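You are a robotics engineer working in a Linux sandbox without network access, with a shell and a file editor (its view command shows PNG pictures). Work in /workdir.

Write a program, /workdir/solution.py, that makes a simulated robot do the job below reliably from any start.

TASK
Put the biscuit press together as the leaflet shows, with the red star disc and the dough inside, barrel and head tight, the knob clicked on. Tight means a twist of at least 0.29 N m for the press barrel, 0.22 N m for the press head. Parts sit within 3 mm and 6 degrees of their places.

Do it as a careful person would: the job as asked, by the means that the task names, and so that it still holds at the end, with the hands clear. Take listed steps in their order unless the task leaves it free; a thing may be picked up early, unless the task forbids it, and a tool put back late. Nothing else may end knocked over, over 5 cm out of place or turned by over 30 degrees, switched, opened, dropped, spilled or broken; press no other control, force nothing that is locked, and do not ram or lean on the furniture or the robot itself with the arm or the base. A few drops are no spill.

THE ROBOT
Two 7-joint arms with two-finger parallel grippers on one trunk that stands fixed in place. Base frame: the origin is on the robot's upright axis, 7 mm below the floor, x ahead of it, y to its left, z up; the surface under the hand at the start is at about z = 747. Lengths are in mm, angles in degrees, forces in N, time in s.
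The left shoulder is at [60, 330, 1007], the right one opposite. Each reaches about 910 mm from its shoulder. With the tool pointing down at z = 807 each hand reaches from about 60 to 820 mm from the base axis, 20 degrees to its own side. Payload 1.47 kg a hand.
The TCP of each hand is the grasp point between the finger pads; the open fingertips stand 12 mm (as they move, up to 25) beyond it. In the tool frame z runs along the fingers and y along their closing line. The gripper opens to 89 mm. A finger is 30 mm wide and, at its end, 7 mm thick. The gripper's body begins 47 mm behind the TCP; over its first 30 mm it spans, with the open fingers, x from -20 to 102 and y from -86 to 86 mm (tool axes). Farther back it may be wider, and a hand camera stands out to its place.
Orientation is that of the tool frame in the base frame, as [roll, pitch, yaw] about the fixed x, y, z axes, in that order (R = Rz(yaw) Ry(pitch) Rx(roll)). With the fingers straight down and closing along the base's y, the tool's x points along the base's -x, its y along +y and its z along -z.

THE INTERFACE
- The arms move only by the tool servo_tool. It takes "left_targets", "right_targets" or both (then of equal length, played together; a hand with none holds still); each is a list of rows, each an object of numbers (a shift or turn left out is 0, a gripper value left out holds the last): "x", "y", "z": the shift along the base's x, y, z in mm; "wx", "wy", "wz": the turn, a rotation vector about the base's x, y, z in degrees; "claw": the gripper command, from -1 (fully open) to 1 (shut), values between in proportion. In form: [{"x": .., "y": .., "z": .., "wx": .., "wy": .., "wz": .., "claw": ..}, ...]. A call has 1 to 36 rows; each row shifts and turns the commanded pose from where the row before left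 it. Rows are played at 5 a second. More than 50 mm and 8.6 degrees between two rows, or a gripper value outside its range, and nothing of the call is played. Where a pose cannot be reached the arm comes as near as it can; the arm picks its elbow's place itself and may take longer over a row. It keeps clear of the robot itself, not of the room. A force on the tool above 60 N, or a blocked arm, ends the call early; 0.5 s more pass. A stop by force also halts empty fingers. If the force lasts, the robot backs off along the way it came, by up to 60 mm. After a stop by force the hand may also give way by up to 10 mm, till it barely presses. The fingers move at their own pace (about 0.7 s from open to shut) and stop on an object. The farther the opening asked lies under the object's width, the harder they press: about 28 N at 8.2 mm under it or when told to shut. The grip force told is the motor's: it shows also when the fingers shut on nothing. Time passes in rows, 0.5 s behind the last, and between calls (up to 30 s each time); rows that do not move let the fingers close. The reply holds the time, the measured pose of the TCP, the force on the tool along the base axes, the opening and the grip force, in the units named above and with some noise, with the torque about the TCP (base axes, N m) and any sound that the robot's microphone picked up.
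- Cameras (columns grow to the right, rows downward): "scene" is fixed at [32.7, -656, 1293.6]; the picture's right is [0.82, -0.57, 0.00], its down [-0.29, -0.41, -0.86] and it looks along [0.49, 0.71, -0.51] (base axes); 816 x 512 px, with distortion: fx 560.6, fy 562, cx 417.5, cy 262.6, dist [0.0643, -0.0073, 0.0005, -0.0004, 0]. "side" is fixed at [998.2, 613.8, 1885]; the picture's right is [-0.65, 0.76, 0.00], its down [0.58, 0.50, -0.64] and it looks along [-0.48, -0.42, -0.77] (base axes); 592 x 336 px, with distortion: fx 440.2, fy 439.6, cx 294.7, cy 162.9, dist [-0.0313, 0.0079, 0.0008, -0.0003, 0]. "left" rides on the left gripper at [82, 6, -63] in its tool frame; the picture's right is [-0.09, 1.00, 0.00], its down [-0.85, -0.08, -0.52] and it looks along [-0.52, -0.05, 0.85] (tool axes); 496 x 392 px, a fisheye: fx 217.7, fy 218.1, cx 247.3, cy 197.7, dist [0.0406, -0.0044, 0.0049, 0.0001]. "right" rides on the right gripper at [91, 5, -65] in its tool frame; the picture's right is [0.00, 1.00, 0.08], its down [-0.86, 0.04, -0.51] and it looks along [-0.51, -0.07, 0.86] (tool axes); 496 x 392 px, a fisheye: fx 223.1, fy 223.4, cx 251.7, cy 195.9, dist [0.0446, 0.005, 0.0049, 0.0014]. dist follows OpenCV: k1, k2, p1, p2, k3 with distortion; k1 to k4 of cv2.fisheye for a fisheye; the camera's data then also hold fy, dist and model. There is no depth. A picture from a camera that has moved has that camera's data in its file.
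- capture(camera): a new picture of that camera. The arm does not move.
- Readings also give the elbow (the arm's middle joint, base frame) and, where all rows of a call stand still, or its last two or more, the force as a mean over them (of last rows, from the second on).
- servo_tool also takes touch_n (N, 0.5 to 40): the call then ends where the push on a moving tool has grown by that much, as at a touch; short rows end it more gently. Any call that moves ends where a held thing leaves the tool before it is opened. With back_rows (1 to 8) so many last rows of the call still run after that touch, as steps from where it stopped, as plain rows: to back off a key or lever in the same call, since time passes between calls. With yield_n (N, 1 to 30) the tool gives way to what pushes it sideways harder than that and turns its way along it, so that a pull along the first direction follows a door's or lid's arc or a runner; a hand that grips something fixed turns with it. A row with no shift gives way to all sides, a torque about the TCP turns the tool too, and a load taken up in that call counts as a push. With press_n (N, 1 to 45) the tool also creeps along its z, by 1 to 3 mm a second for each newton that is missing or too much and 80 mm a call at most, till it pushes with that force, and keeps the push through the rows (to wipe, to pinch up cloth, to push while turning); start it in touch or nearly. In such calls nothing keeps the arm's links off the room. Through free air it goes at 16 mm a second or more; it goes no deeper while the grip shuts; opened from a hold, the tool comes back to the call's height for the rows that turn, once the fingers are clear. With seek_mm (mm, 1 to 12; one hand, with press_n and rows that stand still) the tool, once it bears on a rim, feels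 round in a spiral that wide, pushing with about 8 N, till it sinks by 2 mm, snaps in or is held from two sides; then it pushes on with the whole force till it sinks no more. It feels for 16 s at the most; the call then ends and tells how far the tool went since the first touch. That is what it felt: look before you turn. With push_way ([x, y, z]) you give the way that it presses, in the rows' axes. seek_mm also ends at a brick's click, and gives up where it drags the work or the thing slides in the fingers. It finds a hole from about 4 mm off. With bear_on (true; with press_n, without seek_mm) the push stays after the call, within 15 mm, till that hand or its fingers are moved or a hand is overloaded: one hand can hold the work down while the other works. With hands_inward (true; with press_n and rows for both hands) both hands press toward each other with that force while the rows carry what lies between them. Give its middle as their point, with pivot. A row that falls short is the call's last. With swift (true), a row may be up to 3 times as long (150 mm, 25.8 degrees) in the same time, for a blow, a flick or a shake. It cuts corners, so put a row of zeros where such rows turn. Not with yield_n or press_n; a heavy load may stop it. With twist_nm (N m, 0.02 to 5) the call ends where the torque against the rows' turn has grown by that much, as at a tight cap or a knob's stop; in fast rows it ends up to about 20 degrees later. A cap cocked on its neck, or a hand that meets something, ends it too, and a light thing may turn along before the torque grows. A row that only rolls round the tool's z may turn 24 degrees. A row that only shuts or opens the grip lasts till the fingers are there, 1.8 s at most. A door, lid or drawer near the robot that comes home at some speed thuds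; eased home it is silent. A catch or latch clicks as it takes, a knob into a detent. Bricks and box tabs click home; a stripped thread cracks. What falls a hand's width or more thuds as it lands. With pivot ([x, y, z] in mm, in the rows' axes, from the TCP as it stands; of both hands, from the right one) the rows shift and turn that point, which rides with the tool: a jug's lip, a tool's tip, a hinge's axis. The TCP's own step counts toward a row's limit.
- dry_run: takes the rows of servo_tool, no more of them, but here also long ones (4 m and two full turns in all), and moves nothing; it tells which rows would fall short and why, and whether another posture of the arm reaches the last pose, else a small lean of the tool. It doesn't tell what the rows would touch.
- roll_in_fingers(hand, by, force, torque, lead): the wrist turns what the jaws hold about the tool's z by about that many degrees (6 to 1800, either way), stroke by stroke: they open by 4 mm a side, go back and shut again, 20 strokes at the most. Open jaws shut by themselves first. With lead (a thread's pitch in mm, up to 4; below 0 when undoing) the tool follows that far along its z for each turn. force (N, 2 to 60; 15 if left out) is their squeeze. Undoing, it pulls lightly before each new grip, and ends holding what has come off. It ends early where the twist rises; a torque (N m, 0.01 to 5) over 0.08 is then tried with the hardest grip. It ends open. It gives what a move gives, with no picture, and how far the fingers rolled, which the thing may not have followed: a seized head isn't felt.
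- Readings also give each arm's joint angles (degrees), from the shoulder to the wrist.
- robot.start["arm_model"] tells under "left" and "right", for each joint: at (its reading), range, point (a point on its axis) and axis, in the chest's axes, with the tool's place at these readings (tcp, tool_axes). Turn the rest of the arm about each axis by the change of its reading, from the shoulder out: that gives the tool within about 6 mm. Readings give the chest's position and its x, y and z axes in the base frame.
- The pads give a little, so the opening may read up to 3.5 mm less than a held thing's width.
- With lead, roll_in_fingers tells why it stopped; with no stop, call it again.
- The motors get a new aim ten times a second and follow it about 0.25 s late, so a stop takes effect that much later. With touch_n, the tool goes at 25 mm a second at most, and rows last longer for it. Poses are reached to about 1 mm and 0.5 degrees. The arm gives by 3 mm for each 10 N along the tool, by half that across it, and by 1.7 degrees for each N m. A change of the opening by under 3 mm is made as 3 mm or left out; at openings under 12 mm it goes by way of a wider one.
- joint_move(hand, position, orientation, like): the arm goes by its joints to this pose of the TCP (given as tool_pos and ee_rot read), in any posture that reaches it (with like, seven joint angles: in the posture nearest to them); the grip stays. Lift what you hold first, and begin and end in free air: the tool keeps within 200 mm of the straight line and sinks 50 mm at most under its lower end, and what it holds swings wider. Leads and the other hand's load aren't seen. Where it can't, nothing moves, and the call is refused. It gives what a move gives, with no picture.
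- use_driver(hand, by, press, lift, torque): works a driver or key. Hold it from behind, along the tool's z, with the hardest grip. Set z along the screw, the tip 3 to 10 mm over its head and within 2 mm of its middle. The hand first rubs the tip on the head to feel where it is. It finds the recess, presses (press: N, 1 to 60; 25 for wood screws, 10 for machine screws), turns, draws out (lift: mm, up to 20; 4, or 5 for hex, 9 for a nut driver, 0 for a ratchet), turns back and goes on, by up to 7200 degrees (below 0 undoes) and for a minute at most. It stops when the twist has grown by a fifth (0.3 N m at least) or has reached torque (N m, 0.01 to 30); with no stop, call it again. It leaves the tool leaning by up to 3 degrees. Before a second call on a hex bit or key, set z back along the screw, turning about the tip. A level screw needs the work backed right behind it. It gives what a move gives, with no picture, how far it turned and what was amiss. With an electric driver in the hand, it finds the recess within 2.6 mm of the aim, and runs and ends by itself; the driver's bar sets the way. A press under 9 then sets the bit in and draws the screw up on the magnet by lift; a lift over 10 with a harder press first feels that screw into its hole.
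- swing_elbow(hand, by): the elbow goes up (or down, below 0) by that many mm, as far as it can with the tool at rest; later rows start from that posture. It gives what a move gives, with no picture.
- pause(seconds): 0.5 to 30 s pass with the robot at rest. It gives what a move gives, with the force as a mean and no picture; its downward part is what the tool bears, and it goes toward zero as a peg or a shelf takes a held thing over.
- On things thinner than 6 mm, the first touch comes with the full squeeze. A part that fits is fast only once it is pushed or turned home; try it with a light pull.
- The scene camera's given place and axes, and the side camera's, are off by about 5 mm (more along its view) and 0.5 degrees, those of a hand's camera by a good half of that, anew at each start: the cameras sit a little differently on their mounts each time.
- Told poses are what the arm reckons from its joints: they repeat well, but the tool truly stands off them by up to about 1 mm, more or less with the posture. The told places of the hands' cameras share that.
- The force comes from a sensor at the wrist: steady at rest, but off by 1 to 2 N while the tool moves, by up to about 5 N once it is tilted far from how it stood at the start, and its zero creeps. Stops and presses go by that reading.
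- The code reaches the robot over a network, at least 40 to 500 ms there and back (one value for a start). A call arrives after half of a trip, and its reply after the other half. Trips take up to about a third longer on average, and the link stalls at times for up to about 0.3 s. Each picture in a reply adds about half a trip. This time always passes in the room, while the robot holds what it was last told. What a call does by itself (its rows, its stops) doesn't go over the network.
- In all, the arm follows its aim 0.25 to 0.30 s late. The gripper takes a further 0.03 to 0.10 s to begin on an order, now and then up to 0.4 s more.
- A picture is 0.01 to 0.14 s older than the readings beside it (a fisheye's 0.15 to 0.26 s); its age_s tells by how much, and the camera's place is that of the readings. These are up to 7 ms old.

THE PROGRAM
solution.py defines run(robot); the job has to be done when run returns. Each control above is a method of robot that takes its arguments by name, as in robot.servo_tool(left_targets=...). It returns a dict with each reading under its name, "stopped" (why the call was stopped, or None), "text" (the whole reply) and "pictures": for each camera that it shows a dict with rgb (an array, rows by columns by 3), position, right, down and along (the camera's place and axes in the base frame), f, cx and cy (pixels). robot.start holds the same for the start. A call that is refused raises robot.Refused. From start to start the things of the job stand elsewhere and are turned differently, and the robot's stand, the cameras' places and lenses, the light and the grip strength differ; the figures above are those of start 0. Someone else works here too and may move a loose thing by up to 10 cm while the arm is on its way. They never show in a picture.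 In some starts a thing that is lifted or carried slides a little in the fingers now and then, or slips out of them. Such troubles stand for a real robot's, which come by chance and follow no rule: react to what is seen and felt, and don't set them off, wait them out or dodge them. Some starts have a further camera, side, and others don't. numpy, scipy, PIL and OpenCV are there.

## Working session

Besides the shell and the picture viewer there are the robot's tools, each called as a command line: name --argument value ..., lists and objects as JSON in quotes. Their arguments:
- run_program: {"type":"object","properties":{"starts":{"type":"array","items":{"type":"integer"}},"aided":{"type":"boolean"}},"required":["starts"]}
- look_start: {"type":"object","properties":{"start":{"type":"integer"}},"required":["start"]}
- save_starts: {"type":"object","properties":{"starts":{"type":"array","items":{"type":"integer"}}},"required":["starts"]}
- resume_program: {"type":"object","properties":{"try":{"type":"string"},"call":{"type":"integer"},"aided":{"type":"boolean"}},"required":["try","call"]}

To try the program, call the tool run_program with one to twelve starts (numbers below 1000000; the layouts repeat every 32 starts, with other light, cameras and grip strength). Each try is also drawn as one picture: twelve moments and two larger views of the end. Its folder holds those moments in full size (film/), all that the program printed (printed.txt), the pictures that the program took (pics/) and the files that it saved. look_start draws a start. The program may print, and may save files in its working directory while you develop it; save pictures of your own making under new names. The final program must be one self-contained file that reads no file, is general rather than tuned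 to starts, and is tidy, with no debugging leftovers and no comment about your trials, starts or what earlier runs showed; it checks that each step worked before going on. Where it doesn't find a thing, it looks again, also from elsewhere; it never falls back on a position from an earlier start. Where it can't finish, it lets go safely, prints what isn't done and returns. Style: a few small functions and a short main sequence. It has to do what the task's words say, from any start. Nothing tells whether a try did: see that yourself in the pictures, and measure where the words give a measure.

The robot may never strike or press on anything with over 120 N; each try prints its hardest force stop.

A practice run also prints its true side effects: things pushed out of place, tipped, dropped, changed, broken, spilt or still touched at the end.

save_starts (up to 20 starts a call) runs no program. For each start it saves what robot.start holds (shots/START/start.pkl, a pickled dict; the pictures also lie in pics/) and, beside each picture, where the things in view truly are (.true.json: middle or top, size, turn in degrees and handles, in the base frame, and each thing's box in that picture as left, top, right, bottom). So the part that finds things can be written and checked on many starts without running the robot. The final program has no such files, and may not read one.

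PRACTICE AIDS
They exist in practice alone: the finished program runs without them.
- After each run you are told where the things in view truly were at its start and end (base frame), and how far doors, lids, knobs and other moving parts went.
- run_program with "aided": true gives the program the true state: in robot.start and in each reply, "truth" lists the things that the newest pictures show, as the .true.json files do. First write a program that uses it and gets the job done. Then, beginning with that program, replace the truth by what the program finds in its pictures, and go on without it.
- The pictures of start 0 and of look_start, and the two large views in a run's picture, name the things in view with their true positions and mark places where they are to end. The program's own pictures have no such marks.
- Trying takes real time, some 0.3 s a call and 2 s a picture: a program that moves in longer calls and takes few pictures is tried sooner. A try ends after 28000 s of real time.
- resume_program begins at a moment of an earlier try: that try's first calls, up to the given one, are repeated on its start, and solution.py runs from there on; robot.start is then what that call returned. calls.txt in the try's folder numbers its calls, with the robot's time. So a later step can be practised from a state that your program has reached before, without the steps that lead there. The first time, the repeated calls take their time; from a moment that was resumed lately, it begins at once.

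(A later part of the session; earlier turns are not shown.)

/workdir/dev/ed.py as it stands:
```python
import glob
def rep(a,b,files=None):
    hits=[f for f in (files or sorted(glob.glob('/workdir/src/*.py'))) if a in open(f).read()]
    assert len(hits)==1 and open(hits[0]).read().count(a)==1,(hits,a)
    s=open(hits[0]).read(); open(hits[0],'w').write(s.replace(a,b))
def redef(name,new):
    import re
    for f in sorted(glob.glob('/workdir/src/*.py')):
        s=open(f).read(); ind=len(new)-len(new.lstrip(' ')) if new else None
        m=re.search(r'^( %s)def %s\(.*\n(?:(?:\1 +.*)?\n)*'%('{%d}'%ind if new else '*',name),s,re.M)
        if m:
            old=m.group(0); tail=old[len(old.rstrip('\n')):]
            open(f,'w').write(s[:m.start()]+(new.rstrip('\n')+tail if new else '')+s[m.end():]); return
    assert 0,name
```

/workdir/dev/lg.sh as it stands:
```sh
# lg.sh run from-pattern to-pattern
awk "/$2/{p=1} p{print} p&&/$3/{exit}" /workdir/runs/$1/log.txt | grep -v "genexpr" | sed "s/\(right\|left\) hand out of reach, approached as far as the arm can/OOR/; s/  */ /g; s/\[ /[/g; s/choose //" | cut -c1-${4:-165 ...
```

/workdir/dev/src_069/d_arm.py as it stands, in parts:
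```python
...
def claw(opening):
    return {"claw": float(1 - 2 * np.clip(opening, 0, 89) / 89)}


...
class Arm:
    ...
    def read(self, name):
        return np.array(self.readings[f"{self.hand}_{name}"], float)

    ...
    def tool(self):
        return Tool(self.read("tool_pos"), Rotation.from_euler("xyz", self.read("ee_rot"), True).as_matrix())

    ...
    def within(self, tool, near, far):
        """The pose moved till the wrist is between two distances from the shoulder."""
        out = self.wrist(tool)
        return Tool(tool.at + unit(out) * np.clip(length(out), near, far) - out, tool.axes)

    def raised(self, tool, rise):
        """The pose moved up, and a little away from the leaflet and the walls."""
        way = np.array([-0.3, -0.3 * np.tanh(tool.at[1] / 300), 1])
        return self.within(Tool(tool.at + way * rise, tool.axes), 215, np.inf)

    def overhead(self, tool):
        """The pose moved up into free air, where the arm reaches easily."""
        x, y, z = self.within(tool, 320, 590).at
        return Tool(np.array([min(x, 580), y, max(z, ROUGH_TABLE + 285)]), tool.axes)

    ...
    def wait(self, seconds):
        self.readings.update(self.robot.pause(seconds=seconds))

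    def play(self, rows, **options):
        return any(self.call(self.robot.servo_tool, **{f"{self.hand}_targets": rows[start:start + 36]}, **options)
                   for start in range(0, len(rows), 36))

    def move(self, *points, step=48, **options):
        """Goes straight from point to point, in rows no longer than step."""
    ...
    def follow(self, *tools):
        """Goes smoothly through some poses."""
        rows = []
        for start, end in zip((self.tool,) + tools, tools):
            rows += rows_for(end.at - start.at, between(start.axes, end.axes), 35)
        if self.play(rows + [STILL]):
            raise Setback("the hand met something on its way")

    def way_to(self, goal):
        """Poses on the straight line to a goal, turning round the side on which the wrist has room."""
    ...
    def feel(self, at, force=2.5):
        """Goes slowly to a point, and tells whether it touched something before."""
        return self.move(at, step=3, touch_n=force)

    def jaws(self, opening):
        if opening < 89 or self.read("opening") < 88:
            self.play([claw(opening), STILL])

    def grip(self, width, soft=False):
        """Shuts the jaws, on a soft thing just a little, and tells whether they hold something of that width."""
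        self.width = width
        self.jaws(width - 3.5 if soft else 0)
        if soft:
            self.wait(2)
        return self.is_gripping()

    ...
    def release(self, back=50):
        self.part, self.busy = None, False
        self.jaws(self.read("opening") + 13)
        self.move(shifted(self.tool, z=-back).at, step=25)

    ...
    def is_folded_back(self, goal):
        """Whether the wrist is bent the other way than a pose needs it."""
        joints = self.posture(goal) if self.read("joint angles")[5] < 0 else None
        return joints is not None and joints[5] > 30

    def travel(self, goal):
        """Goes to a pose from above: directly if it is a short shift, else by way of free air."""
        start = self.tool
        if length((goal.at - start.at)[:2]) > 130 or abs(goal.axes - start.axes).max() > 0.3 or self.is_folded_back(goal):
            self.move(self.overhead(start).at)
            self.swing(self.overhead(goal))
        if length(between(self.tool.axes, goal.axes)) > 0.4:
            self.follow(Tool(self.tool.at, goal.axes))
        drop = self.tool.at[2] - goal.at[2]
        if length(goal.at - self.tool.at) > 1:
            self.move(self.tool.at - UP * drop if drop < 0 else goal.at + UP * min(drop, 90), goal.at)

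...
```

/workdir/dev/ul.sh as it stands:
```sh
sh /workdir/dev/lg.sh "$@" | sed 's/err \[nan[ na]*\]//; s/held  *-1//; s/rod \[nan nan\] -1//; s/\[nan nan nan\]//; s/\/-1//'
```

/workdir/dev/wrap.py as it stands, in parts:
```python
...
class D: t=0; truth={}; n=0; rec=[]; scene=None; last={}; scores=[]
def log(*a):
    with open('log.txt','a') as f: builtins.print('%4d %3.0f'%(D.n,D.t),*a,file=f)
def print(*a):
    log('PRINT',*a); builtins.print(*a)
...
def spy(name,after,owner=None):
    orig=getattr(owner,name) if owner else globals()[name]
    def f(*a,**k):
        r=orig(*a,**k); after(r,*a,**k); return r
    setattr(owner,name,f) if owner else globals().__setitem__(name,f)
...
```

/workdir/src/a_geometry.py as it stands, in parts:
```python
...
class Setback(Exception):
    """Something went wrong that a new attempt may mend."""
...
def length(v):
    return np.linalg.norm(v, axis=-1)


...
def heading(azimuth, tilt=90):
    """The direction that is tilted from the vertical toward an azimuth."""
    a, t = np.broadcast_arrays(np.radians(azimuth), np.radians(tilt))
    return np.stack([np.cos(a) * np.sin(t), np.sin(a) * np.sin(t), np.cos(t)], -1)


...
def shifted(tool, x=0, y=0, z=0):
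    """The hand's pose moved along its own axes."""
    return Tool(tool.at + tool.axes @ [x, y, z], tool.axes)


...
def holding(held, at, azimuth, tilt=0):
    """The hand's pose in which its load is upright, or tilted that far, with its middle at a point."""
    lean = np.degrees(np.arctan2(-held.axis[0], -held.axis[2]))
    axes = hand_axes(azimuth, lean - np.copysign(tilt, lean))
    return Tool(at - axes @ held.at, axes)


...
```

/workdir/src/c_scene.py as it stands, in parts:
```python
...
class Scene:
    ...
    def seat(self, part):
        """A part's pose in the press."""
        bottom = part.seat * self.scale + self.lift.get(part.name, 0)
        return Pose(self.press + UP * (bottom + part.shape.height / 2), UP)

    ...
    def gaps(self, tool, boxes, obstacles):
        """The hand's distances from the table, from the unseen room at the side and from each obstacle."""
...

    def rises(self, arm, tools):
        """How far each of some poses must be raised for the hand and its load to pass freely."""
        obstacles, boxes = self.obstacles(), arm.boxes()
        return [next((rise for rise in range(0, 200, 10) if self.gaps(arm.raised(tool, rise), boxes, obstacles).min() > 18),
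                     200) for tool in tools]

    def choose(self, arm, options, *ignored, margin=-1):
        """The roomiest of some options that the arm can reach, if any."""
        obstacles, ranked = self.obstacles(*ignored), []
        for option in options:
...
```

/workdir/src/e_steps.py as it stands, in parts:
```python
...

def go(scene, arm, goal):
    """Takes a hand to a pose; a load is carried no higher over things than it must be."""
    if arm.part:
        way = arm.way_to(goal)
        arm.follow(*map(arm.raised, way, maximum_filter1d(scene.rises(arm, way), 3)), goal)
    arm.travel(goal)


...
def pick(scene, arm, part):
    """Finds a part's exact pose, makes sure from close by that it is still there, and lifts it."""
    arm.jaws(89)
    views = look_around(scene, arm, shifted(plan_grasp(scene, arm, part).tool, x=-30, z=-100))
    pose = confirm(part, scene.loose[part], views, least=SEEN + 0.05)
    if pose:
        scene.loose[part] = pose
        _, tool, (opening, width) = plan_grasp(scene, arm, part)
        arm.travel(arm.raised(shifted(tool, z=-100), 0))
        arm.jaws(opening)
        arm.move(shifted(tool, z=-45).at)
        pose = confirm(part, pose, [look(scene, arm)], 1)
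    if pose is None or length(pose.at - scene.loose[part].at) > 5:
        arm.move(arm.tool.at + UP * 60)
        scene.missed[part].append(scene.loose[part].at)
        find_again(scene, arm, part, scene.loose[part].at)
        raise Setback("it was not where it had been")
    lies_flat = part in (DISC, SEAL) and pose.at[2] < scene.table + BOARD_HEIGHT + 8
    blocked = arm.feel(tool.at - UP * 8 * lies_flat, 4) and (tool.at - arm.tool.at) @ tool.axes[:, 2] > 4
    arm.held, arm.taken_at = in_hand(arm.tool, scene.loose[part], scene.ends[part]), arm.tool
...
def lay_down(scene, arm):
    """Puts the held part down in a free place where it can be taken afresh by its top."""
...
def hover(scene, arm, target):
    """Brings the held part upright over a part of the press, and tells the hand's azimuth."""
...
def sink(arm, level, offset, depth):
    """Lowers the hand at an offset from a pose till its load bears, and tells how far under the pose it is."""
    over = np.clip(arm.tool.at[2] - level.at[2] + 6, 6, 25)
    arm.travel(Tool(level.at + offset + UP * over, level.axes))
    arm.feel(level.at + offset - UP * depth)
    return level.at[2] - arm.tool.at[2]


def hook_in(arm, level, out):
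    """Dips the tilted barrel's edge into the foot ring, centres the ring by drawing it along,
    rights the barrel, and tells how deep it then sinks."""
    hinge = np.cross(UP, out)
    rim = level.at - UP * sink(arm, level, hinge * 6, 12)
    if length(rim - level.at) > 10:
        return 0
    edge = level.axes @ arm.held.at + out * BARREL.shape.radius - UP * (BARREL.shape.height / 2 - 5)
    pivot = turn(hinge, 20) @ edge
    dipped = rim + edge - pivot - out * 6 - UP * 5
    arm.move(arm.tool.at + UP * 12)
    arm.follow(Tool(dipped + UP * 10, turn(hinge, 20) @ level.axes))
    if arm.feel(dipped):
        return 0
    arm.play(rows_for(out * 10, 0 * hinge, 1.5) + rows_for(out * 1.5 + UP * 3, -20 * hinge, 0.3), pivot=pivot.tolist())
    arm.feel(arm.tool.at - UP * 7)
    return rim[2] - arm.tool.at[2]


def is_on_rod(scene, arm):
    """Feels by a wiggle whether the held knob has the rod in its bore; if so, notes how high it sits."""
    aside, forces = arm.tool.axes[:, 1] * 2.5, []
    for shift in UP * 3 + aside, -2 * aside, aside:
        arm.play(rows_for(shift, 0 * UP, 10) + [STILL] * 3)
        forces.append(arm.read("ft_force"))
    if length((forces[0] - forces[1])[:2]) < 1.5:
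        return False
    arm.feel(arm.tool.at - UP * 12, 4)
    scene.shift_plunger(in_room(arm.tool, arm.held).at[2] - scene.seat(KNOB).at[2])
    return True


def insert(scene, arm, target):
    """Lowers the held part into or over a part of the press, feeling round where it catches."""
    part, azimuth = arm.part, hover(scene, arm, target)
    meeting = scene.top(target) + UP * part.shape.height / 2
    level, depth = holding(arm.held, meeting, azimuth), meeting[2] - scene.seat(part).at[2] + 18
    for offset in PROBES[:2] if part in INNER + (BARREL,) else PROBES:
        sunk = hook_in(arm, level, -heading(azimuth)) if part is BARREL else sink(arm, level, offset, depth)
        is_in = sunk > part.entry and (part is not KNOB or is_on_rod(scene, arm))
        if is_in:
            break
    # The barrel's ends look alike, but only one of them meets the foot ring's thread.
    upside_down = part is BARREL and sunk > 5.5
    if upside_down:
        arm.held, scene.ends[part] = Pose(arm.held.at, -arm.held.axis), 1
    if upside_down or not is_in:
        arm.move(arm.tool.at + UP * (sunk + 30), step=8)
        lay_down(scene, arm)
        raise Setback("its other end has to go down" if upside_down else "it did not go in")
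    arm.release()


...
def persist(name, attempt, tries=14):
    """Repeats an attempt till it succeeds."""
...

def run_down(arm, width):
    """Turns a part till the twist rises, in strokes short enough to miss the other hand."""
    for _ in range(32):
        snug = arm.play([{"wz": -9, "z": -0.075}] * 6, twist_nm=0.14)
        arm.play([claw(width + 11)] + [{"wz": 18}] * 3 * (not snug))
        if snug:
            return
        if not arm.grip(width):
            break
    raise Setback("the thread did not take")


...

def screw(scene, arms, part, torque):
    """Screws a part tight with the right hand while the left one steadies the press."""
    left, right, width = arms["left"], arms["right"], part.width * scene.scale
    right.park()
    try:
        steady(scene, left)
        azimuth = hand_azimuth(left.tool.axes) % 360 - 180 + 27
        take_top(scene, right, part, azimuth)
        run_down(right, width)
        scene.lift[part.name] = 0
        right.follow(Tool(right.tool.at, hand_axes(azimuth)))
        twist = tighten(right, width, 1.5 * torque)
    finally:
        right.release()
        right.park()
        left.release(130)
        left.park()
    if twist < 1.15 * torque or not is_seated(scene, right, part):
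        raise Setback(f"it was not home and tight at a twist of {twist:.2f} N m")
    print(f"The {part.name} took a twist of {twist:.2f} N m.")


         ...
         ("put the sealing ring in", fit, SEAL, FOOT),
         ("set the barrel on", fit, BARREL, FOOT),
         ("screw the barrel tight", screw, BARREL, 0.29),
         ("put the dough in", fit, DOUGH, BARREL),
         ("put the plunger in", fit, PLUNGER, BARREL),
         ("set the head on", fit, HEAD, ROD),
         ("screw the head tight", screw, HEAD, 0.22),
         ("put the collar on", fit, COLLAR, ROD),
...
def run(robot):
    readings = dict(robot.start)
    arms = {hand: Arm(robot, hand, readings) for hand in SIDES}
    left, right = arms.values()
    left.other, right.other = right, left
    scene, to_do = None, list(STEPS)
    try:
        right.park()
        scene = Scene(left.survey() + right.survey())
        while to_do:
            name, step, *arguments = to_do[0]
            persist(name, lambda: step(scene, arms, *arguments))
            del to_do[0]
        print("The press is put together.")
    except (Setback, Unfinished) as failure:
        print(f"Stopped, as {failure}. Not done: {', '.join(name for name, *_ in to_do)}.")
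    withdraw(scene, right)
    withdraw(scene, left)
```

```bash
cd /workdir/dev && cp -r ../src src_073 && cat > p21.py <<'EOF'
from ed import *
redef('rises','''    def rises(self, arm, tools):
        """How far each of some poses must be raised for the hand and its load to pass freely."""
        obstacles, boxes = self.obstacles(), arm.boxes()

        def is_clear(tool):
            return self.gaps(tool, boxes, obstacles).min() > 18

        return [next((rise for rise in range(0, 220, 10) if is_clear(arm.raised(tool, rise))), 220) for tool in tools]
''')
redef('raised','''    def raised(self, tool, rise):
        """The pose moved up and, near the leaflet and the walls, a little away from them."""
        outside = tool.at[:2] - np.clip(tool.at[:2], [0, -220], [580, 220])
        way = np.r_[-0.3 * np.tanh(outside / 60), 1]
        return self.within(Tool(tool.at + way * rise, tool.axes), 215, np.inf)
''')
rep('''    def travel(self, goal):
        """Goes to a pose from above: directly if it is a short shift, else by way of free air."""
        start = self.tool
        if length((goal.at - start.at)[:2]) > 130 or abs(goal.axes - start.axes).max() > 0.3 or self.is_folded_back(goal):
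            self.move(self.overhead(start).at)
''','''    def is_near(self, goal):
        at, axes = self.tool
        return length((goal.at - at)[:2]) < 130 and abs(goal.axes - axes).max() < 0.3 and not self.is_folded_back(goal)

    def travel(self, goal):
        """Goes to a pose from above: directly if it is near, else by way of free air."""
        if not self.is_near(goal):
            over = self.overhead(self.tool).at
            self.move(self.raised(self.tool, (over[2] - self.tool.at[2]) * 0.6).at, over)
''')
redef('go','''def go(scene, arm, goal):
    """Takes a hand to a pose; with a load, or on a short way, it goes no higher over things than it must."""
    if arm.part or arm.is_near(goal):
        way = arm.way_to(goal)
        arm.follow(*map(arm.raised, way, maximum_filter1d(scene.rises(arm, way), 3)), goal)
    arm.travel(goal)
''')
rep('''        arm.travel(arm.raised(shifted(tool, z=-100), 0))
        arm.jaws(opening)
''','''        arm.jaws(opening)
        go(scene, arm, arm.raised(shifted(tool, z=-100), 0))
''')
rep('''    def play(self, rows''','''    def weigh(self):
        self.wait(1)
        return -self.read("ft_force")[2]

    def play(self, rows''')
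rep('''    if length(rim - level.at) > 10:
        return 0''','''    if length(rim - level.at) > 10:
        return -np.inf''')
rep('''    if arm.feel(dipped):
        return 0''','''    if arm.feel(dipped):
        return -np.inf''')
rep('''def is_on_rod(''','''def enter_foot(scene, arm, level, out):
    """Sets the held barrel into the foot ring, and tells whether it met the thread."""
    weight = arm.weigh()
    for _ in range(2):
        sunk = hook_in(arm, level, out)
        if sunk > 5.5:  # the barrel's ends look alike, but one of them sinks past the thread
            arm.held, scene.ends[BARREL] = Pose(arm.held.at, -arm.held.axis), 1
            return False
        if sunk > BARREL.entry:
            return True
        arm.move(arm.tool.at + UP * 8, step=8)
        if sunk > -3 and arm.weigh() > weight + 0.7:  # the ring hangs on the thread
            return arm.feel(arm.tool.at - UP * 14)
    return False


def is_on_rod(''')
redef('insert','''def insert(scene, arm, target):
    """Lowers the held part into or over a part of the press, feeling round where it catches."""
    part, azimuth = arm.part, hover(scene, arm, target)
    meeting = scene.top(target) + UP * part.shape.height / 2
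    level, depth = holding(arm.held, meeting, azimuth), meeting[2] - scene.seat(part).at[2] + 18
    if part is BARREL:
        is_in = enter_foot(scene, arm, level, -heading(azimuth))
    else:
        is_in = any(sink(arm, level, offset, depth) > part.entry and (part is not KNOB or is_on_rod(scene, arm))
                    for offset in (PROBES[:2] if part in INNER else PROBES))
    if not is_in:
        arm.move(np.r_[arm.tool.at[:2], level.at[2] + 30], step=8)
        lay_down(scene, arm)
        raise Setback("it did not fit that way")
    arm.release()
''')
redef('run_down','''def run_down(arm, width):
    """Turns a part in strokes short enough to miss the other hand, and tells whether the twist rose."""
    for _ in range(28):
        snug = arm.play([{"wz": -9, "z": -0.075}] * 6, twist_nm=0.14)
        arm.play([claw(width + 11)] + [{"wz": 18}] * 3 * (not snug))
        if snug:
            return True
        if not arm.grip(width):
            raise Setback("the fingers did not get round it")
    return False
''')
rep('''def screw(scene, arms, part, torque):
    """Screws a part tight with the right hand while the left one steadies the press."""
    left, right, width = arms["left"], arms["right"], part.width * scene.scale
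''','''def screw(scene, arms, part, target, torque):
    """Sets a part on and screws it tight with the right hand while the left one steadies the press."""
    left, right, width = arms["left"], arms["right"], part.width * scene.scale
    if part not in scene.built:
        persist(f"set the {part.name} on", lambda: fit(scene, arms, part, target))
''')
rep('''        run_down(right, width)
''','''        if not run_down(right, width):
            scene.loose[part], scene.ends[part] = Pose(scene.seat(scene.built.pop()).at, -UP), 1
            raise Setback("the thread did not take, so it has to be turned over")
''')
rep('''         ("set the barrel on", fit, BARREL, FOOT),
         ("screw the barrel tight", screw, BARREL, 0.29),''','''         ("screw the barrel on", screw, BARREL, FOOT, 0.29),''')
rep('''         ("set the head on", fit, HEAD, ROD),
         ("screw the head tight", screw, HEAD, 0.22),''','''         ("screw the head on", screw, HEAD, ROD, 0.22),''')
EOF
python3 p21.py; cd ..; python3 - <<'EOF'
import glob,re
N=[]
for f in sorted(glob.glob('/workdir/runs/0[567]*/log.txt')):
    L=open(f).read().splitlines(); last=None
    for l in L:
        if ' grip True' in l: last=int(l.split()[0])
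        if 'turn run_down' in l and last: N.append((int(l.split()[0])-last+2)//3)
import collections; print(sorted(collections.Counter(N).items()))
EOF
```

```text
[(1, 1), (11, 11), (12, 36), (13, 43), (14, 26), (15, 20), (16, 34), (17, 1)]
```

```bash
cd /workdir && sed -i 's/for _ in range(28):/for _ in range(24):/' src/e_steps.py && sh dev/mk.sh && cat >> solution.py <<'EOF'
_hook=hook_in
def hook_in(*a):
    r=_hook(*a)
    if r>5.5 and not hasattr(D,'forced'): D.forced=1; return 3
    if 0<r<5.5: return 0.5
    return r
spy('weigh',lambda r,s:log('  weigh',r),Arm)
STEPS=STEPS[:4]
EOF
```

```text
 1518 total
```

run_program --starts '[149,150,163,155]' --aided true

```text
start 149: the program ran to its end; ended at 1113 s after 596 calls; force stops 0; side effects: none; picture: runs/076_start149/film.png
truly, at the start (base frame, mm): press foot ring middle [554.0, -5.0, 753.0], turned -115.0 degrees; star disc middle [283.0, 249.0, 770.0], turned 84.0 degrees; sealing ring middle [371.0, 209.0, 768.0], turned 117.0 degrees; dough log middle [470.0, 136.0, 766.0], turned 86.0 degrees; plunger middle [458.0, -450.0, 791.0], turned 10.0 degrees; stop collar middle [508.0, -444.0, 747.0], turned 53.0 degrees; press barrel middle [381.0, 374.0, 772.0], turned 96.0 degrees; press head middle [318.0, -374.0, 748.0], turned 110.0 degrees; plunger knob middle [575.0, -202.0, 769.0], turned 174.0 degrees; diamond disc middle [290.0, 195.0, 770.0], turned -85.0 degrees; disc stand middle [369.0, 258.0, 754.0], turned -85.0 degrees; flower disc middle [281.0, 307.0, 770.0], turned -85.0 degrees; plunger stand middle [457.0, -241.0, 752.0], turned -82.0 degrees; biscuit press leaflet middle [729.0, -56.0, 872.0], turned -85.0 degrees
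truly, at the end (base frame, mm): press foot ring middle [443.0, -13.0, 753.0], turned -117.0 degrees; star disc middle [443.0, -12.0, 752.0], turned -73.0 degrees; sealing ring middle [444.0, -13.0, 756.0], turned 62.0 degrees; dough log middle [470.0, 136.0, 766.0], turned 86.0 degrees; plunger middle [458.0, -450.0, 791.0], turned 10.0 degrees; stop collar middle [508.0, -444.0, 747.0], turned 53.0 degrees; press barrel middle [443.0, -13.0, 809.0], turned -137.0 degrees; press head middle [318.0, -374.0, 748.0], turned 110.0 degrees; plunger knob middle [575.0, -202.0, 769.0], turned 174.0 degrees; flower disc middle [281.0, 307.0, 770.0], turned -85.0 degrees; disc stand middle [369.0, 258.0, 754.0], turned -85.0 degrees; plunger stand middle [457.0, -241.0, 752.0], turned -82.0 degrees; diamond disc middle [291.0, 195.0, 770.0], turned -85.0 degrees
look at the star disc: it lay askew
look at the star disc: it lay askew
screw the barrel on: the thread did not take, so it has to be turned over
the barrel: it slipped from the fingers
set the barrel on: it was not in its place
The barrel took a twist of 0.58 N m.
The press is put together.

start 150: the program ran to its end; ended at 902 s after 497 calls; force stops 0; side effects: none; picture: runs/076_start150/film.png
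truly, at the start (base frame, mm): press foot ring middle [691.0, 5.0, 749.0], turned -109.0 degrees; star disc middle [527.0, 263.0, 764.0], turned -93.0 degrees; sealing ring middle [600.0, 204.0, 763.0], turned -98.0 degrees; dough log middle [608.0, 112.0, 761.0], turned -131.0 degrees; plunger middle [565.0, -359.0, 801.0], turned 151.0 degrees; stop collar middle [668.0, -351.0, 743.0], turned -55.0 degrees; press barrel middle [610.0, 285.0, 772.0], turned -71.0 degrees; press head middle [595.0, -415.0, 759.0], turned 158.0 degrees; plunger knob middle [364.0, -333.0, 749.0], turned -5.0 degrees; diamond disc middle [521.0, 206.0, 764.0], turned -98.0 degrees; plunger stand middle [510.0, -406.0, 748.0], turned -114.0 degrees; flower disc middle [536.0, 319.0, 764.0], turned -98.0 degrees; disc stand middle [611.0, 251.0, 749.0], turned -98.0 degrees
truly, at the end (base frame, mm): press foot ring middle [503.0, -4.0, 749.0], turned 175.0 degrees; star disc middle [504.0, -4.0, 748.0], turned 172.0 degrees; sealing ring middle [504.0, -4.0, 751.0], turned 68.0 degrees; dough log middle [608.0, 112.0, 761.0], turned -131.0 degrees; plunger middle [565.0, -359.0, 801.0], turned 151.0 degrees; stop collar middle [668.0, -351.0, 743.0], turned -55.0 degrees; press barrel middle [503.0, -4.0, 803.0], turned -59.0 degrees; press head middle [595.0, -415.0, 759.0], turned 158.0 degrees; plunger knob middle [364.0, -333.0, 749.0], turned -5.0 degrees; flower disc middle [536.0, 319.0, 764.0], turned -98.0 degrees; plunger stand middle [510.0, -406.0, 748.0], turned -114.0 degrees; diamond disc middle [521.0, 206.0, 764.0], turned -98.0 degrees; disc stand middle [611.0, 251.0, 749.0], turned -98.0 degrees
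screw the barrel on: the thread did not take, so it has to be turned over
set the barrel on: it was laid down to be taken by its top
The barrel took a twist of 0.46 N m.
The press is put together.

start 163: the program ran to its end; ended at 816 s after 488 calls; force stops 0; side effects: none; picture: runs/076_start163/film.png
truly, at the start (base frame, mm): press foot ring middle [677.0, 10.0, 747.0], turned 2.0 degrees; star disc middle [517.0, 354.0, 764.0], turned -124.0 degrees; sealing ring middle [571.0, 278.0, 763.0], turned -111.0 degrees; dough log middle [572.0, 372.0, 775.0], turned 15.0 degrees; plunger middle [792.0, -192.0, 746.0], turned 34.0 degrees; stop collar middle [433.0, -298.0, 741.0], turned -68.0 degrees; press barrel middle [719.0, 429.0, 756.0], turned -41.0 degrees; press head middle [578.0, -294.0, 742.0], turned -42.0 degrees; plunger knob middle [512.0, -170.0, 762.0], turned -100.0 degrees; diamond disc middle [491.0, 299.0, 764.0], turned -111.0 degrees; disc stand middle [594.0, 322.0, 749.0], turned -111.0 degrees; flower disc middle [534.0, 409.0, 764.0], turned -111.0 degrees; biscuit press leaflet middle [885.0, 30.0, 867.0], turned -95.0 degrees; plunger stand middle [576.0, -158.0, 746.0], turned -91.0 degrees
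truly, at the end (base frame, mm): press foot ring middle [526.0, -8.0, 747.0], turned -59.0 degrees; star disc middle [526.0, -7.0, 747.0], turned -61.0 degrees; sealing ring middle [526.0, -7.0, 750.0], turned -84.0 degrees; dough log middle [572.0, 372.0, 775.0], turned 15.0 degrees; plunger middle [792.0, -192.0, 746.0], turned 34.0 degrees; stop collar middle [433.0, -298.0, 741.0], turned -68.0 degrees; press barrel middle [526.0, -8.0, 800.0], turned -6.0 degrees; press head middle [578.0, -294.0, 742.0], turned -42.0 degrees; plunger knob middle [512.0, -170.0, 762.0], turned -100.0 degrees; diamond disc middle [491.0, 299.0, 764.0], turned -111.0 degrees; flower disc middle [534.0, 409.0, 764.0], turned -111.0 degrees; disc stand middle [594.0, 322.0, 749.0], turned -111.0 degrees; plunger stand middle [576.0, -158.0, 746.0], turned -91.0 degrees
screw the barrel on: the thread did not take, so it has to be turned over
set the barrel on: it was laid down to be taken by its top
The barrel took a twist of 0.52 N m.
The press is put together.

start 155: the program ran to its end; ended at 818 s after 499 calls; force stops 0; side effects: none; picture: runs/076_start155/film.png
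truly, at the start (base frame, mm): press foot ring middle [488.0, -50.0, 759.0], turned 119.0 degrees; star disc middle [466.0, 276.0, 776.0], turned -111.0 degrees; sealing ring middle [523.0, 203.0, 774.0], turned 79.0 degrees; dough log middle [646.0, 238.0, 786.0], turned 100.0 degrees; plunger middle [485.0, -286.0, 795.0], turned 47.0 degrees; stop collar middle [329.0, -331.0, 753.0], turned -42.0 degrees; press barrel middle [649.0, 110.0, 778.0], turned 17.0 degrees; press head middle [500.0, -533.0, 769.0], turned -127.0 degrees; plunger knob middle [330.0, -269.0, 759.0], turned 156.0 degrees; diamond disc middle [442.0, 226.0, 776.0], turned -112.0 degrees; plunger stand middle [467.0, -464.0, 758.0], turned -103.0 degrees; disc stand middle [543.0, 248.0, 760.0], turned -112.0 degrees; flower disc middle [485.0, 334.0, 776.0], turned -112.0 degrees
truly, at the end (base frame, mm): press foot ring middle [447.0, 24.0, 759.0], turned 90.0 degrees; star disc middle [447.0, 24.0, 758.0], turned -114.0 degrees; sealing ring middle [447.0, 24.0, 762.0], turned -55.0 degrees; dough log middle [646.0, 238.0, 786.0], turned 100.0 degrees; plunger middle [485.0, -286.0, 795.0], turned 47.0 degrees; stop collar middle [329.0, -331.0, 753.0], turned -42.0 degrees; press barrel middle [447.0, 24.0, 812.0], turned 26.0 degrees; press head middle [500.0, -533.0, 769.0], turned -127.0 degrees; plunger knob middle [330.0, -269.0, 759.0], turned 156.0 degrees; flower disc middle [485.0, 334.0, 776.0], turned -112.0 degrees; diamond disc middle [442.0, 226.0, 776.0], turned -112.0 degrees; plunger stand middle [467.0, -464.0, 758.0], turned -103.0 degrees; disc stand middle [543.0, 248.0, 760.0], turned -112.0 degrees
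screw the barrel on: the thread did not take, so it has to be turned over
set the barrel on: it was laid down to be taken by its top
The barrel took a twist of 0.50 N m.
The press is put together.
```

```bash
cd /workdir && for r in runs/076*; do echo $r $(grep -E "weigh|hook depth" $r/log.txt | awk '{print $3,$NF}'); done; sh dev/ul.sh 076_start149 "check_hold star" "pick sealing" | cut -c1-130 | uniq -w 30; sh dev/ul.sh 076_start155 "is_workable" "pick star" | cut -c1-130; grep -c askew runs/0[67]*/printed.txt | grep -v ":0"
```

```text
runs/076_start149 weigh -0.0 hook 8.8 weigh -0.2 hook 2.0 weigh 1.6
runs/076_start150 weigh 0.7 hook 8.1 weigh 0.9 hook 2.5 weigh 2.2
runs/076_start155 weigh 0.7 hook 8.2 weigh 0.6 hook 3.9 weigh 1.9
runs/076_start163 weigh 1.0 hook 8.2 weigh 0.8 hook 3.4 weigh 2.6
 115 218 see check_hold star disc s 0.93 oc 0.00 d [0. -1.2 -1. ] err [-0.5 -0.6 -0.9] tilt 0/1
 115 218 press hover 1 0.31 d [0. -0.9] err [0.5 -1.3]
 116 221 feel True short [-0.1 -0.3 37.5] held err [-0.7 0.3 -0.1] 1
 125 233 press is_seated 2 0.43 d [0.7 -0.2] err [0.2 0.5]
 125 233 colour star disc oc 0.00 [119. 2. -126.] err [-2.8 0.5 -11.6] 30
 128 243 feel True short [-0.5 -0.5 15.8]
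 132 252 feel True short [0.7 -0.2 22.6]
 136 261 feel True short [0.6 -0.5 18. ]
 140 270 feel True short [0.8 -0. 17.9]
 144 280 feel True short [0.4 0.5 18. ]
 148 289 feel True short [0.2 -0.2 18.1]
 152 298 feel True short [-0.1 -0.7 24. ]
 153 299 PRINT look at the star disc: it lay askew
 160 308 press is_seated 2 0.41 d [6.4 -5. ] err [-0.4 0.5]
 160 308 colour star disc oc 0.00 [124. 9. -124.] err [-3.4 1.5 -11.6] 29
 163 318 feel True short [0.6 0. 16.1]
 167 327 feel True short [-0.2 0.1 24.9]
 171 336 feel True short [0.8 -0.4 17.8]
 175 345 feel True short [0.5 -0.8 17.9]
 179 355 feel True short [-0.3 -0.5 18. ]
 183 364 feel True short [-0.2 -0.1 18. ]
 187 374 feel True short [0.5 -0.8 18. ]
 188 375 PRINT look at the star disc: it lay askew
 195 384 press is_seated 2 0.51 d [6.2 -5.1] err [0.8 0.4]
 195 384 colour star disc oc 0.00 [117. 1. -170.] err [0.8 -0.6 -1.6] 0
 198 395 feel True short [1. -0.7 5.2]
 200 398 plan_grasp cost 1.0 [371.7 210. 787.9] x [0.4 0.9 -0. ] z [-0.1 -0. -1. ] [61.5 45.5] gaps [8.9 10.2 13.8]
 208 410 see pick sealing ring s 1.08 oc 0.00 d [0. -0.1 0.5] err [-0.7 0.7 1. ] tilt 0/0
 54 75 is_workable cost 2.1 [439.6 44.9 781.4] x [-0.4 0.6 -0.7] z [0.4 -0.6 -0.7] [72] gaps [8.6 23.3 30. ]
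 54 75 plan_grasp cost 6.3 [488.4 -49.6 774. ] x [-0.4 -0.9 0. ] z [0. -0. -1.] [68.8 52.8] gaps [-0.4 4.6 30. ]
 62 117 see pick foot ring s 0.93 oc 0.00 d [-1.1 -0.3 1.3] err [-0.1 -0.2 0.1] tilt 0/0
 62 117 plan_grasp cost 5.4 [487.9 -50.2 775.3] x [0.7 -0.7 0. ] z [0. 0. -1.] [68.8 52.8] gaps [-0.6 7.1 30. ]
 69 127 see pick foot ring s 0.88 oc 0.00 d [0.4 -0.7 -0.5] err [0.3 -0.9 -0.4] tilt 0/0
 70 131 feel False short [0.5 0.1 0.7]
 71 133 grip True 52.8 53.2 27.8
 74 140 feel True short [1. -0.1 8.3] held err [0.8 0.2 -0. ] 0
 84 151 see stand_foot foot ring s 0.89 oc 0.00 d [1.4 -0.5 0.4] err [1.2 -0.1 0.1] tilt 0/0
 86 157 plan_grasp cost 2.9 [463.2 277.6 795.7] x [-0.1 1. -0.1] z [0.1 -0.1 -1. ] [59.2 43.2] gaps [6.2 8.1 13.7]
 95 169 see pick star disc s 0.98 oc 0.00 d [0.2 0.1 -0.2] err [0.3 0.5 -0.4] tilt 0/0
runs/069_start138/printed.txt:1
runs/072_start152/printed.txt:1
runs/076_start149/printed.txt:2
```

```bash
cd /workdir && sed -i 's/except (Setback, Unfinished) as failure:/except (Setback, Unfinished, robot.Refused) as failure:/' src/e_steps.py && sh dev/mk.sh
```

```text
 1518 total
```

run_program --starts '[165,166,167,168,169,170,171,172]'

```text
start 165: the program ran to its end; ended at 1768 s after 1220 calls; force stops 0; side effects: none; picture: runs/077_start165/film.png
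truly, at the start (base frame, mm): press foot ring middle [402.0, 42.0, 754.0], turned -135.0 degrees; star disc middle [455.0, 481.0, 772.0], turned 71.0 degrees; sealing ring middle [521.0, 412.0, 770.0], turned 69.0 degrees; dough log middle [547.0, 532.0, 784.0], turned 130.0 degrees; plunger middle [596.0, -117.0, 793.0], turned 41.0 degrees; stop collar middle [400.0, -269.0, 764.0], turned 106.0 degrees; press barrel middle [574.0, 252.0, 764.0], turned -169.0 degrees; press head middle [338.0, -314.0, 765.0], turned 17.0 degrees; plunger knob middle [492.0, -282.0, 771.0], turned -88.0 degrees; plunger stand middle [457.0, -237.0, 753.0], turned -79.0 degrees; diamond disc middle [435.0, 428.0, 772.0], turned -109.0 degrees; biscuit press leaflet middle [790.0, 27.0, 873.0], turned -93.0 degrees; disc stand middle [537.0, 454.0, 755.0], turned -109.0 degrees; flower disc middle [472.0, 537.0, 772.0], turned -109.0 degrees
truly, at the end (base frame, mm): press foot ring middle [409.0, 32.0, 754.0], turned -134.0 degrees; star disc middle [462.0, 482.0, 779.0], turned 75.0 degrees; sealing ring middle [513.0, 415.0, 770.0], turned 68.0 degrees; dough log middle [540.0, 534.0, 784.0], turned 130.0 degrees; plunger middle [596.0, -117.0, 793.0], turned 41.0 degrees; stop collar middle [400.0, -269.0, 764.0], turned 106.0 degrees; press barrel middle [575.0, 250.0, 764.0], turned -79.0 degrees; press head middle [338.0, -314.0, 765.0], turned 17.0 degrees; plunger knob middle [492.0, -282.0, 771.0], turned -88.0 degrees; diamond disc middle [427.0, 430.0, 772.0], turned -109.0 degrees; plunger stand middle [457.0, -237.0, 753.0], turned -79.0 degrees; disc stand middle [528.0, 457.0, 755.0], turned -109.0 degrees
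put the star disc in: the fingers did not get round it
put the star disc in: it did not fit that way
put the star disc in: it was not where it had been
put the star disc in: it was not in its place
put the star disc in: the fingers did not get round it
put the star disc in: the fingers did not get round it
put the star disc in: the fingers did not get round it
put the star disc in: the fingers did not get round it
put the star disc in: the fingers did not get round it
put the star disc in: the fingers did not get round it
put the star disc in: the fingers did not get round it
put the star disc in: the fingers did not get round it
put the star disc in: the fingers did not get round it
put the star disc in: the fingers did not get round it
Stopped, as 14 attempts failed. Not done: put the star disc in, put the sealing ring in, screw the barrel on, put the dough in, put the plunger in, screw the head on, put the collar on, click the knob on, check the press.

start 166: the program ran to its end; ended at 1321 s after 726 calls; force stops 0; side effects: none; picture: runs/077_start166/film.png
truly, at the start (base frame, mm): press foot ring middle [487.0, 99.0, 745.0], turned -173.0 degrees; star disc middle [392.0, 395.0, 762.0], turned 87.0 degrees; sealing ring middle [484.0, 346.0, 761.0], turned 74.0 degrees; dough log middle [397.0, 253.0, 757.0], turned 68.0 degrees; plunger middle [384.0, -336.0, 781.0], turned -152.0 degrees; stop collar middle [276.0, -188.0, 739.0], turned -143.0 degrees; press barrel middle [518.0, 439.0, 769.0], turned -133.0 degrees; press head middle [535.0, -229.0, 755.0], turned 147.0 degrees; plunger knob middle [580.0, -113.0, 745.0], turned 9.0 degrees; diamond disc middle [397.0, 339.0, 762.0], turned -90.0 degrees; disc stand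 middle [486.0, 396.0, 746.0], turned -90.0 degrees; flower disc middle [396.0, 451.0, 762.0], turned -90.0 degrees; plunger stand middle [443.0, -210.0, 744.0], turned -103.0 degrees; biscuit press leaflet middle [735.0, 176.0, 864.0], turned -95.0 degrees
truly, at the end (base frame, mm): press foot ring middle [433.0, -12.0, 745.0], turned -178.0 degrees; star disc middle [433.0, -12.0, 744.0], turned 68.0 degrees; sealing ring middle [433.0, -12.0, 748.0], turned 49.0 degrees; dough log middle [433.0, -12.0, 771.0], turned 61.0 degrees; plunger middle [433.0, -12.0, 847.0], turned -154.0 degrees; stop collar middle [433.0, -12.0, 861.0], turned 146.0 degrees; press barrel middle [433.0, -12.0, 798.0], turned 20.0 degrees; press head middle [433.0, -12.0, 845.0], turned 105.0 degrees; plunger knob middle [433.0, -12.0, 900.0], turned 24.0 degrees; diamond disc middle [397.0, 339.0, 762.0], turned -90.0 degrees; flower disc middle [396.0, 451.0, 762.0], turned -90.0 degrees; disc stand middle [486.0, 396.0, 746.0], turned -90.0 degrees; plunger stand middle [443.0, -210.0, 744.0], turned -103.0 degrees
The barrel took a twist of 0.45 N m.
The head took a twist of 0.46 N m.
The press is put together.

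start 167: the program ran to its end; ended at 1200 s after 786 calls; force stops 0; side effects: none; picture: runs/077_start167/film.png
truly, at the start (base frame, mm): press foot ring middle [566.0, -28.0, 757.0], turned -1.0 degrees; star disc middle [405.0, 265.0, 775.0], turned -112.0 degrees; sealing ring middle [484.0, 212.0, 774.0], turned 97.0 degrees; dough log middle [527.0, 124.0, 770.0], turned 60.0 degrees; plunger middle [293.0, -232.0, 794.0], turned -93.0 degrees; stop collar middle [482.0, -250.0, 767.0], turned 78.0 degrees; press barrel middle [600.0, 372.0, 775.0], turned 35.0 degrees; press head middle [317.0, -431.0, 753.0], turned -119.0 degrees; plunger knob middle [538.0, -274.0, 773.0], turned -111.0 degrees; diamond disc middle [396.0, 210.0, 775.0], turned -94.0 degrees; flower disc middle [404.0, 323.0, 775.0], turned -94.0 degrees; disc stand middle [488.0, 261.0, 759.0], turned -94.0 degrees; plunger stand middle [449.0, -291.0, 756.0], turned -83.0 degrees
truly, at the end (base frame, mm): press foot ring middle [432.0, 1.0, 757.0], turned 7.0 degrees; star disc middle [432.0, 1.0, 757.0], turned -105.0 degrees; sealing ring middle [433.0, 1.0, 760.0], turned 90.0 degrees; dough log middle [434.0, 2.0, 784.0], turned 65.0 degrees; plunger middle [432.0, 1.0, 859.0], turned -93.0 degrees; stop collar middle [432.0, 0.0, 873.0], turned 62.0 degrees; press barrel middle [432.0, 1.0, 811.0], turned 168.0 degrees; press head middle [432.0, 1.0, 858.0], turned 174.0 degrees; plunger knob middle [432.0, 1.0, 912.0], turned -111.0 degrees; flower disc middle [404.0, 323.0, 775.0], turned -94.0 degrees; plunger stand middle [449.0, -291.0, 756.0], turned -83.0 degrees; diamond disc middle [396.0, 210.0, 775.0], turned -94.0 degrees; disc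 stand middle [488.0, 261.0, 759.0], turned -94.0 degrees
stand the foot ring up: it was not in its place
The barrel took a twist of 0.47 N m.
the head: it slipped from the fingers
set the head on: it was not in its place
set the head on: it was laid down to be taken by its top
The head took a twist of 0.41 N m.
The press is put together.

start 168: the program ran to its end; ended at 1200 s after 766 calls; force stops 0; side effects: none; picture: runs/077_start168/film.png
truly, at the start (base frame, mm): press foot ring middle [500.0, -90.0, 762.0], turned 153.0 degrees; star disc middle [542.0, 228.0, 778.0], turned -94.0 degrees; sealing ring middle [633.0, 186.0, 777.0], turned -85.0 degrees; dough log middle [477.0, 168.0, 775.0], turned 126.0 degrees; plunger middle [476.0, -303.0, 814.0], turned 51.0 degrees; stop collar middle [581.0, -348.0, 771.0], turned 95.0 degrees; press barrel middle [743.0, 238.0, 786.0], turned -118.0 degrees; press head middle [473.0, -361.0, 772.0], turned 70.0 degrees; plunger knob middle [569.0, -515.0, 762.0], turned 78.0 degrees; plunger stand middle [577.0, -310.0, 761.0], turned -106.0 degrees; diamond disc middle [550.0, 168.0, 778.0], turned -85.0 degrees; flower disc middle [538.0, 286.0, 778.0], turned -85.0 degrees; disc stand middle [633.0, 236.0, 762.0], turned -85.0 degrees
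truly, at the end (base frame, mm): press foot ring middle [546.0, -2.0, 762.0], turned 153.0 degrees; star disc middle [546.0, -2.0, 761.0], turned -110.0 degrees; sealing ring middle [545.0, -2.0, 764.0], turned -98.0 degrees; dough log middle [545.0, -1.0, 789.0], turned 115.0 degrees; plunger middle [546.0, -2.0, 866.0], turned 47.0 degrees; stop collar middle [546.0, -2.0, 881.0], turned 97.0 degrees; press barrel middle [546.0, -2.0, 817.0], turned 35.0 degrees; press head middle [546.0, -2.0, 865.0], turned 32.0 degrees; plunger knob middle [546.0, -2.0, 921.0], turned 77.0 degrees; flower disc middle [538.0, 286.0, 778.0], turned -85.0 degrees; plunger stand middle [577.0, -310.0, 761.0], turned -106.0 degrees; diamond disc middle [550.0, 168.0, 778.0], turned -85.0 degrees; disc stand middle [633.0, 236.0, 762.0], turned -85.0 degrees
The barrel took a twist of 0.44 N m.
set the head on: the fingers did not get round it
The head took a twist of 0.35 N m.
The press is put together.

start 169: the program ran to its end; ended at 1451 s after 739 calls; force stops 0; side effects: none; picture: runs/077_start169/film.png
truly, at the start (base frame, mm): press foot ring middle [587.0, 116.0, 745.0], turned 115.0 degrees; star disc middle [407.0, 443.0, 762.0], turned -72.0 degrees; sealing ring middle [503.0, 421.0, 761.0], turned -71.0 degrees; dough log middle [630.0, 336.0, 758.0], turned 58.0 degrees; plunger middle [502.0, -108.0, 797.0], turned -117.0 degrees; stop collar middle [667.0, -69.0, 739.0], turned -71.0 degrees; press barrel middle [408.0, 255.0, 754.0], turned -7.0 degrees; press head middle [452.0, -330.0, 740.0], turned 15.0 degrees; plunger knob middle [377.0, -147.0, 746.0], turned -173.0 degrees; plunger stand middle [572.0, -158.0, 744.0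], turned -126.0 degrees; diamond disc middle [420.0, 387.0, 762.0], turned -74.0 degrees; flower disc middle [387.0, 499.0, 762.0], turned -74.0 degrees; disc stand middle [489.0, 468.0, 746.0], turned -74.0 degrees
truly, at the end (base frame, mm): press foot ring middle [468.0, 34.0, 745.0], turned 121.0 degrees; star disc middle [468.0, 33.0, 745.0], turned -78.0 degrees; sealing ring middle [467.0, 33.0, 748.0], turned -87.0 degrees; dough log middle [466.0, 33.0, 772.0], turned 70.0 degrees; plunger middle [468.0, 34.0, 848.0], turned -118.0 degrees; stop collar middle [468.0, 33.0, 863.0], turned -47.0 degrees; press barrel middle [468.0, 34.0, 799.0], turned 48.0 degrees; press head middle [468.0, 34.0, 847.0], turned -16.0 degrees; plunger knob middle [468.0, 34.0, 902.0], turned 155.0 degrees; diamond disc middle [420.0, 387.0, 762.0], turned -74.0 degrees; flower disc middle [387.0, 499.0, 762.0], turned -74.0 degrees; disc stand middle [489.0, 468.0, 746.0], turned -74.0 degrees; plunger stand middle [572.0, -158.0, 744.0], turned -126.0 degrees
The barrel took a twist of 0.45 N m.
The head took a twist of 0.35 N m.
set the knob on: the fingers did not get round it
The press is put together.

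start 170: the program ran to its end; ended at 1371 s after 852 calls; force stops 0; side effects: none; picture: runs/077_start170/film.png
truly, at the start (base frame, mm): press foot ring middle [637.0, 92.0, 751.0], turned 151.0 degrees; star disc middle [512.0, 343.0, 768.0], turned 61.0 degrees; sealing ring middle [571.0, 270.0, 767.0], turned -111.0 degrees; dough log middle [471.0, 170.0, 764.0], turned -91.0 degrees; plunger middle [770.0, -184.0, 788.0], turned -122.0 degrees; stop collar middle [542.0, -413.0, 745.0], turned 167.0 degrees; press barrel middle [650.0, 226.0, 776.0], turned 90.0 degrees; press head middle [477.0, -249.0, 746.0], turned -171.0 degrees; plunger knob middle [771.0, -334.0, 767.0], turned 74.0 degrees; diamond disc middle [489.0, 289.0, 768.0], turned -108.0 degrees; plunger stand middle [684.0, -274.0, 750.0], turned -113.0 degrees; disc stand middle [591.0, 318.0, 752.0], turned -108.0 degrees; flower disc middle [526.0, 401.0, 768.0], turned -108.0 degrees
truly, at the end (base frame, mm): press foot ring middle [586.0, -12.0, 751.0], turned 134.0 degrees; star disc middle [586.0, -12.0, 751.0], turned 39.0 degrees; sealing ring middle [586.0, -11.0, 754.0], turned -160.0 degrees; dough log middle [585.0, -10.0, 778.0], turned -117.0 degrees; plunger middle [586.0, -11.0, 855.0], turned -71.0 degrees; stop collar middle [586.0, -11.0, 870.0], turned 95.0 degrees; press barrel middle [586.0, -12.0, 806.0], turned 143.0 degrees; press head middle [586.0, -12.0, 853.0], turned -70.0 degrees; plunger knob middle [586.0, -11.0, 909.0], turned 154.0 degrees; diamond disc middle [489.0, 289.0, 768.0], turned -108.0 degrees; flower disc middle [526.0, 401.0, 768.0], turned -108.0 degrees; disc stand middle [591.0, 318.0, 752.0],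 turned -108.0 degrees
set the barrel on: it did not fit that way
The barrel took a twist of 0.45 N m.
The head took a twist of 0.40 N m.
set the knob on: it did not fit that way
The press is put together.

start 171: the program ran to its end; ended at 1124 s after 666 calls; force stops 0; side effects: none; picture: runs/077_start171/film.png
truly, at the start (base frame, mm): press foot ring middle [342.0, -27.0, 746.0], turned 71.0 degrees; star disc middle [315.0, 400.0, 763.0], turned -99.0 degrees; sealing ring middle [397.0, 353.0, 761.0], turned 70.0 degrees; dough log middle [578.0, 268.0, 759.0], turned -55.0 degrees; plunger middle [382.0, -267.0, 798.0], turned 26.0 degrees; stop collar middle [467.0, -93.0, 740.0], turned -103.0 degrees; press barrel middle [390.0, 481.0, 770.0], turned -97.0 degrees; press head middle [440.0, -304.0, 756.0], turned -138.0 degrees; plunger knob middle [377.0, -174.0, 761.0], turned 112.0 degrees; diamond disc middle [315.0, 341.0, 763.0], turned -87.0 degrees; disc stand middle [396.0, 405.0, 747.0], turned -87.0 degrees; flower disc middle [307.0, 460.0, 763.0], turned -87.0 degrees; plunger stand middle [478.0, -221.0, 745.0], turned -90.0 degrees; biscuit press leaflet middle [748.0, 191.0, 865.0], turned -79.0 degrees
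truly, at the end (base frame, mm): press foot ring middle [344.0, -37.0, 746.0], turned 76.0 degrees; star disc middle [343.0, -38.0, 745.0], turned -109.0 degrees; sealing ring middle [343.0, -37.0, 748.0], turned 60.0 degrees; dough log middle [344.0, -38.0, 773.0], turned -55.0 degrees; plunger middle [345.0, -37.0, 850.0], turned 25.0 degrees; stop collar middle [344.0, -37.0, 865.0], turned -88.0 degrees; press barrel middle [344.0, -37.0, 801.0], turned 66.0 degrees; press head middle [344.0, -37.0, 849.0], turned -103.0 degrees; plunger knob middle [345.0, -37.0, 905.0], turned 112.0 degrees; diamond disc middle [315.0, 341.0, 763.0], turned -87.0 degrees; flower disc middle [307.0, 460.0, 763.0], turned -87.0 degrees; disc stand middle [396.0, 405.0, 747.0], turned -87.0 degrees; plunger stand middle [478.0, -221.0, 745.0], turned -90.0 degrees
The barrel took a twist of 0.46 N m.
The head took a twist of 0.34 N m.
The press is put together.

start 172: the program ran to its end; ended at 847 s after 555 calls; force stops 2, the hardest at 70 N; side effects: none; picture: runs/077_start172/film.png
truly, at the start (base frame, mm): press foot ring middle [507.0, -23.0, 750.0], turned 30.0 degrees; star disc middle [381.0, 294.0, 767.0], turned -107.0 degrees; sealing ring middle [472.0, 253.0, 765.0], turned 129.0 degrees; dough log middle [545.0, 430.0, 753.0], turned 96.0 degrees; plunger middle [395.0, -222.0, 802.0], turned 28.0 degrees; stop collar middle [334.0, -210.0, 759.0], turned 89.0 degrees; press barrel middle [592.0, 322.0, 774.0], turned -97.0 degrees; press head middle [468.0, -416.0, 745.0], turned 63.0 degrees; plunger knob middle [345.0, -410.0, 750.0], turned -37.0 degrees; diamond disc middle [390.0, 237.0, 767.0], turned -83.0 degrees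; plunger stand middle [432.0, -288.0, 749.0], turned -91.0 degrees; disc stand middle [471.0, 307.0, 751.0], turned -83.0 degrees; flower disc middle [375.0, 355.0, 767.0], turned -83.0 degrees; biscuit press leaflet middle [765.0, -132.0, 869.0], turned -82.0 degrees
truly, at the end (base frame, mm): press foot ring middle [508.0, -30.0, 750.0], turned 31.0 degrees; star disc middle [507.0, -30.0, 749.0], turned -125.0 degrees; sealing ring middle [508.0, -29.0, 753.0], turned 109.0 degrees; dough log middle [545.0, 430.0, 753.0], turned 96.0 degrees; plunger middle [395.0, -222.0, 802.0], turned 28.0 degrees; stop collar middle [334.0, -210.0, 759.0], turned 89.0 degrees; press barrel middle [508.0, -30.0, 804.0], turned -86.0 degrees; press head middle [468.0, -416.0, 745.0], turned 63.0 degrees; plunger knob middle [345.0, -410.0, 750.0], turned -37.0 degrees; flower disc middle [384.0, 357.0, 767.0], turned -84.0 degrees; diamond disc middle [396.0, 240.0, 767.0], turned -84.0 degrees; plunger stand middle [432.0, -288.0, 749.0], turned -91.0 degrees; disc stand middle [478.0, 308.0, 751.0], turned -84.0 degrees
The barrel took a twist of 0.45 N m.
put the dough in: the fingers did not get round it
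put the dough in: the fingers did not get round it
put the dough in: the fingers did not get round it
put the dough in: the fingers did not get round it
put the dough in: the fingers did not get round it
put the dough in: the hand met something on its way
put the dough in: the fingers did not get round it
put the dough in: the fingers did not get round it
put the dough in: the fingers did not get round it
put the dough in: the fingers did not get round it
put the dough in: the fingers did not get round it
put the dough in: the fingers did not get round it
put the dough in: the fingers did not get round it
put the dough in: the fingers did not get round it
Stopped, as 14 attempts failed. Not done: put the dough in, put the plunger in, screw the head on, put the collar on, click the knob on, check the press.
```

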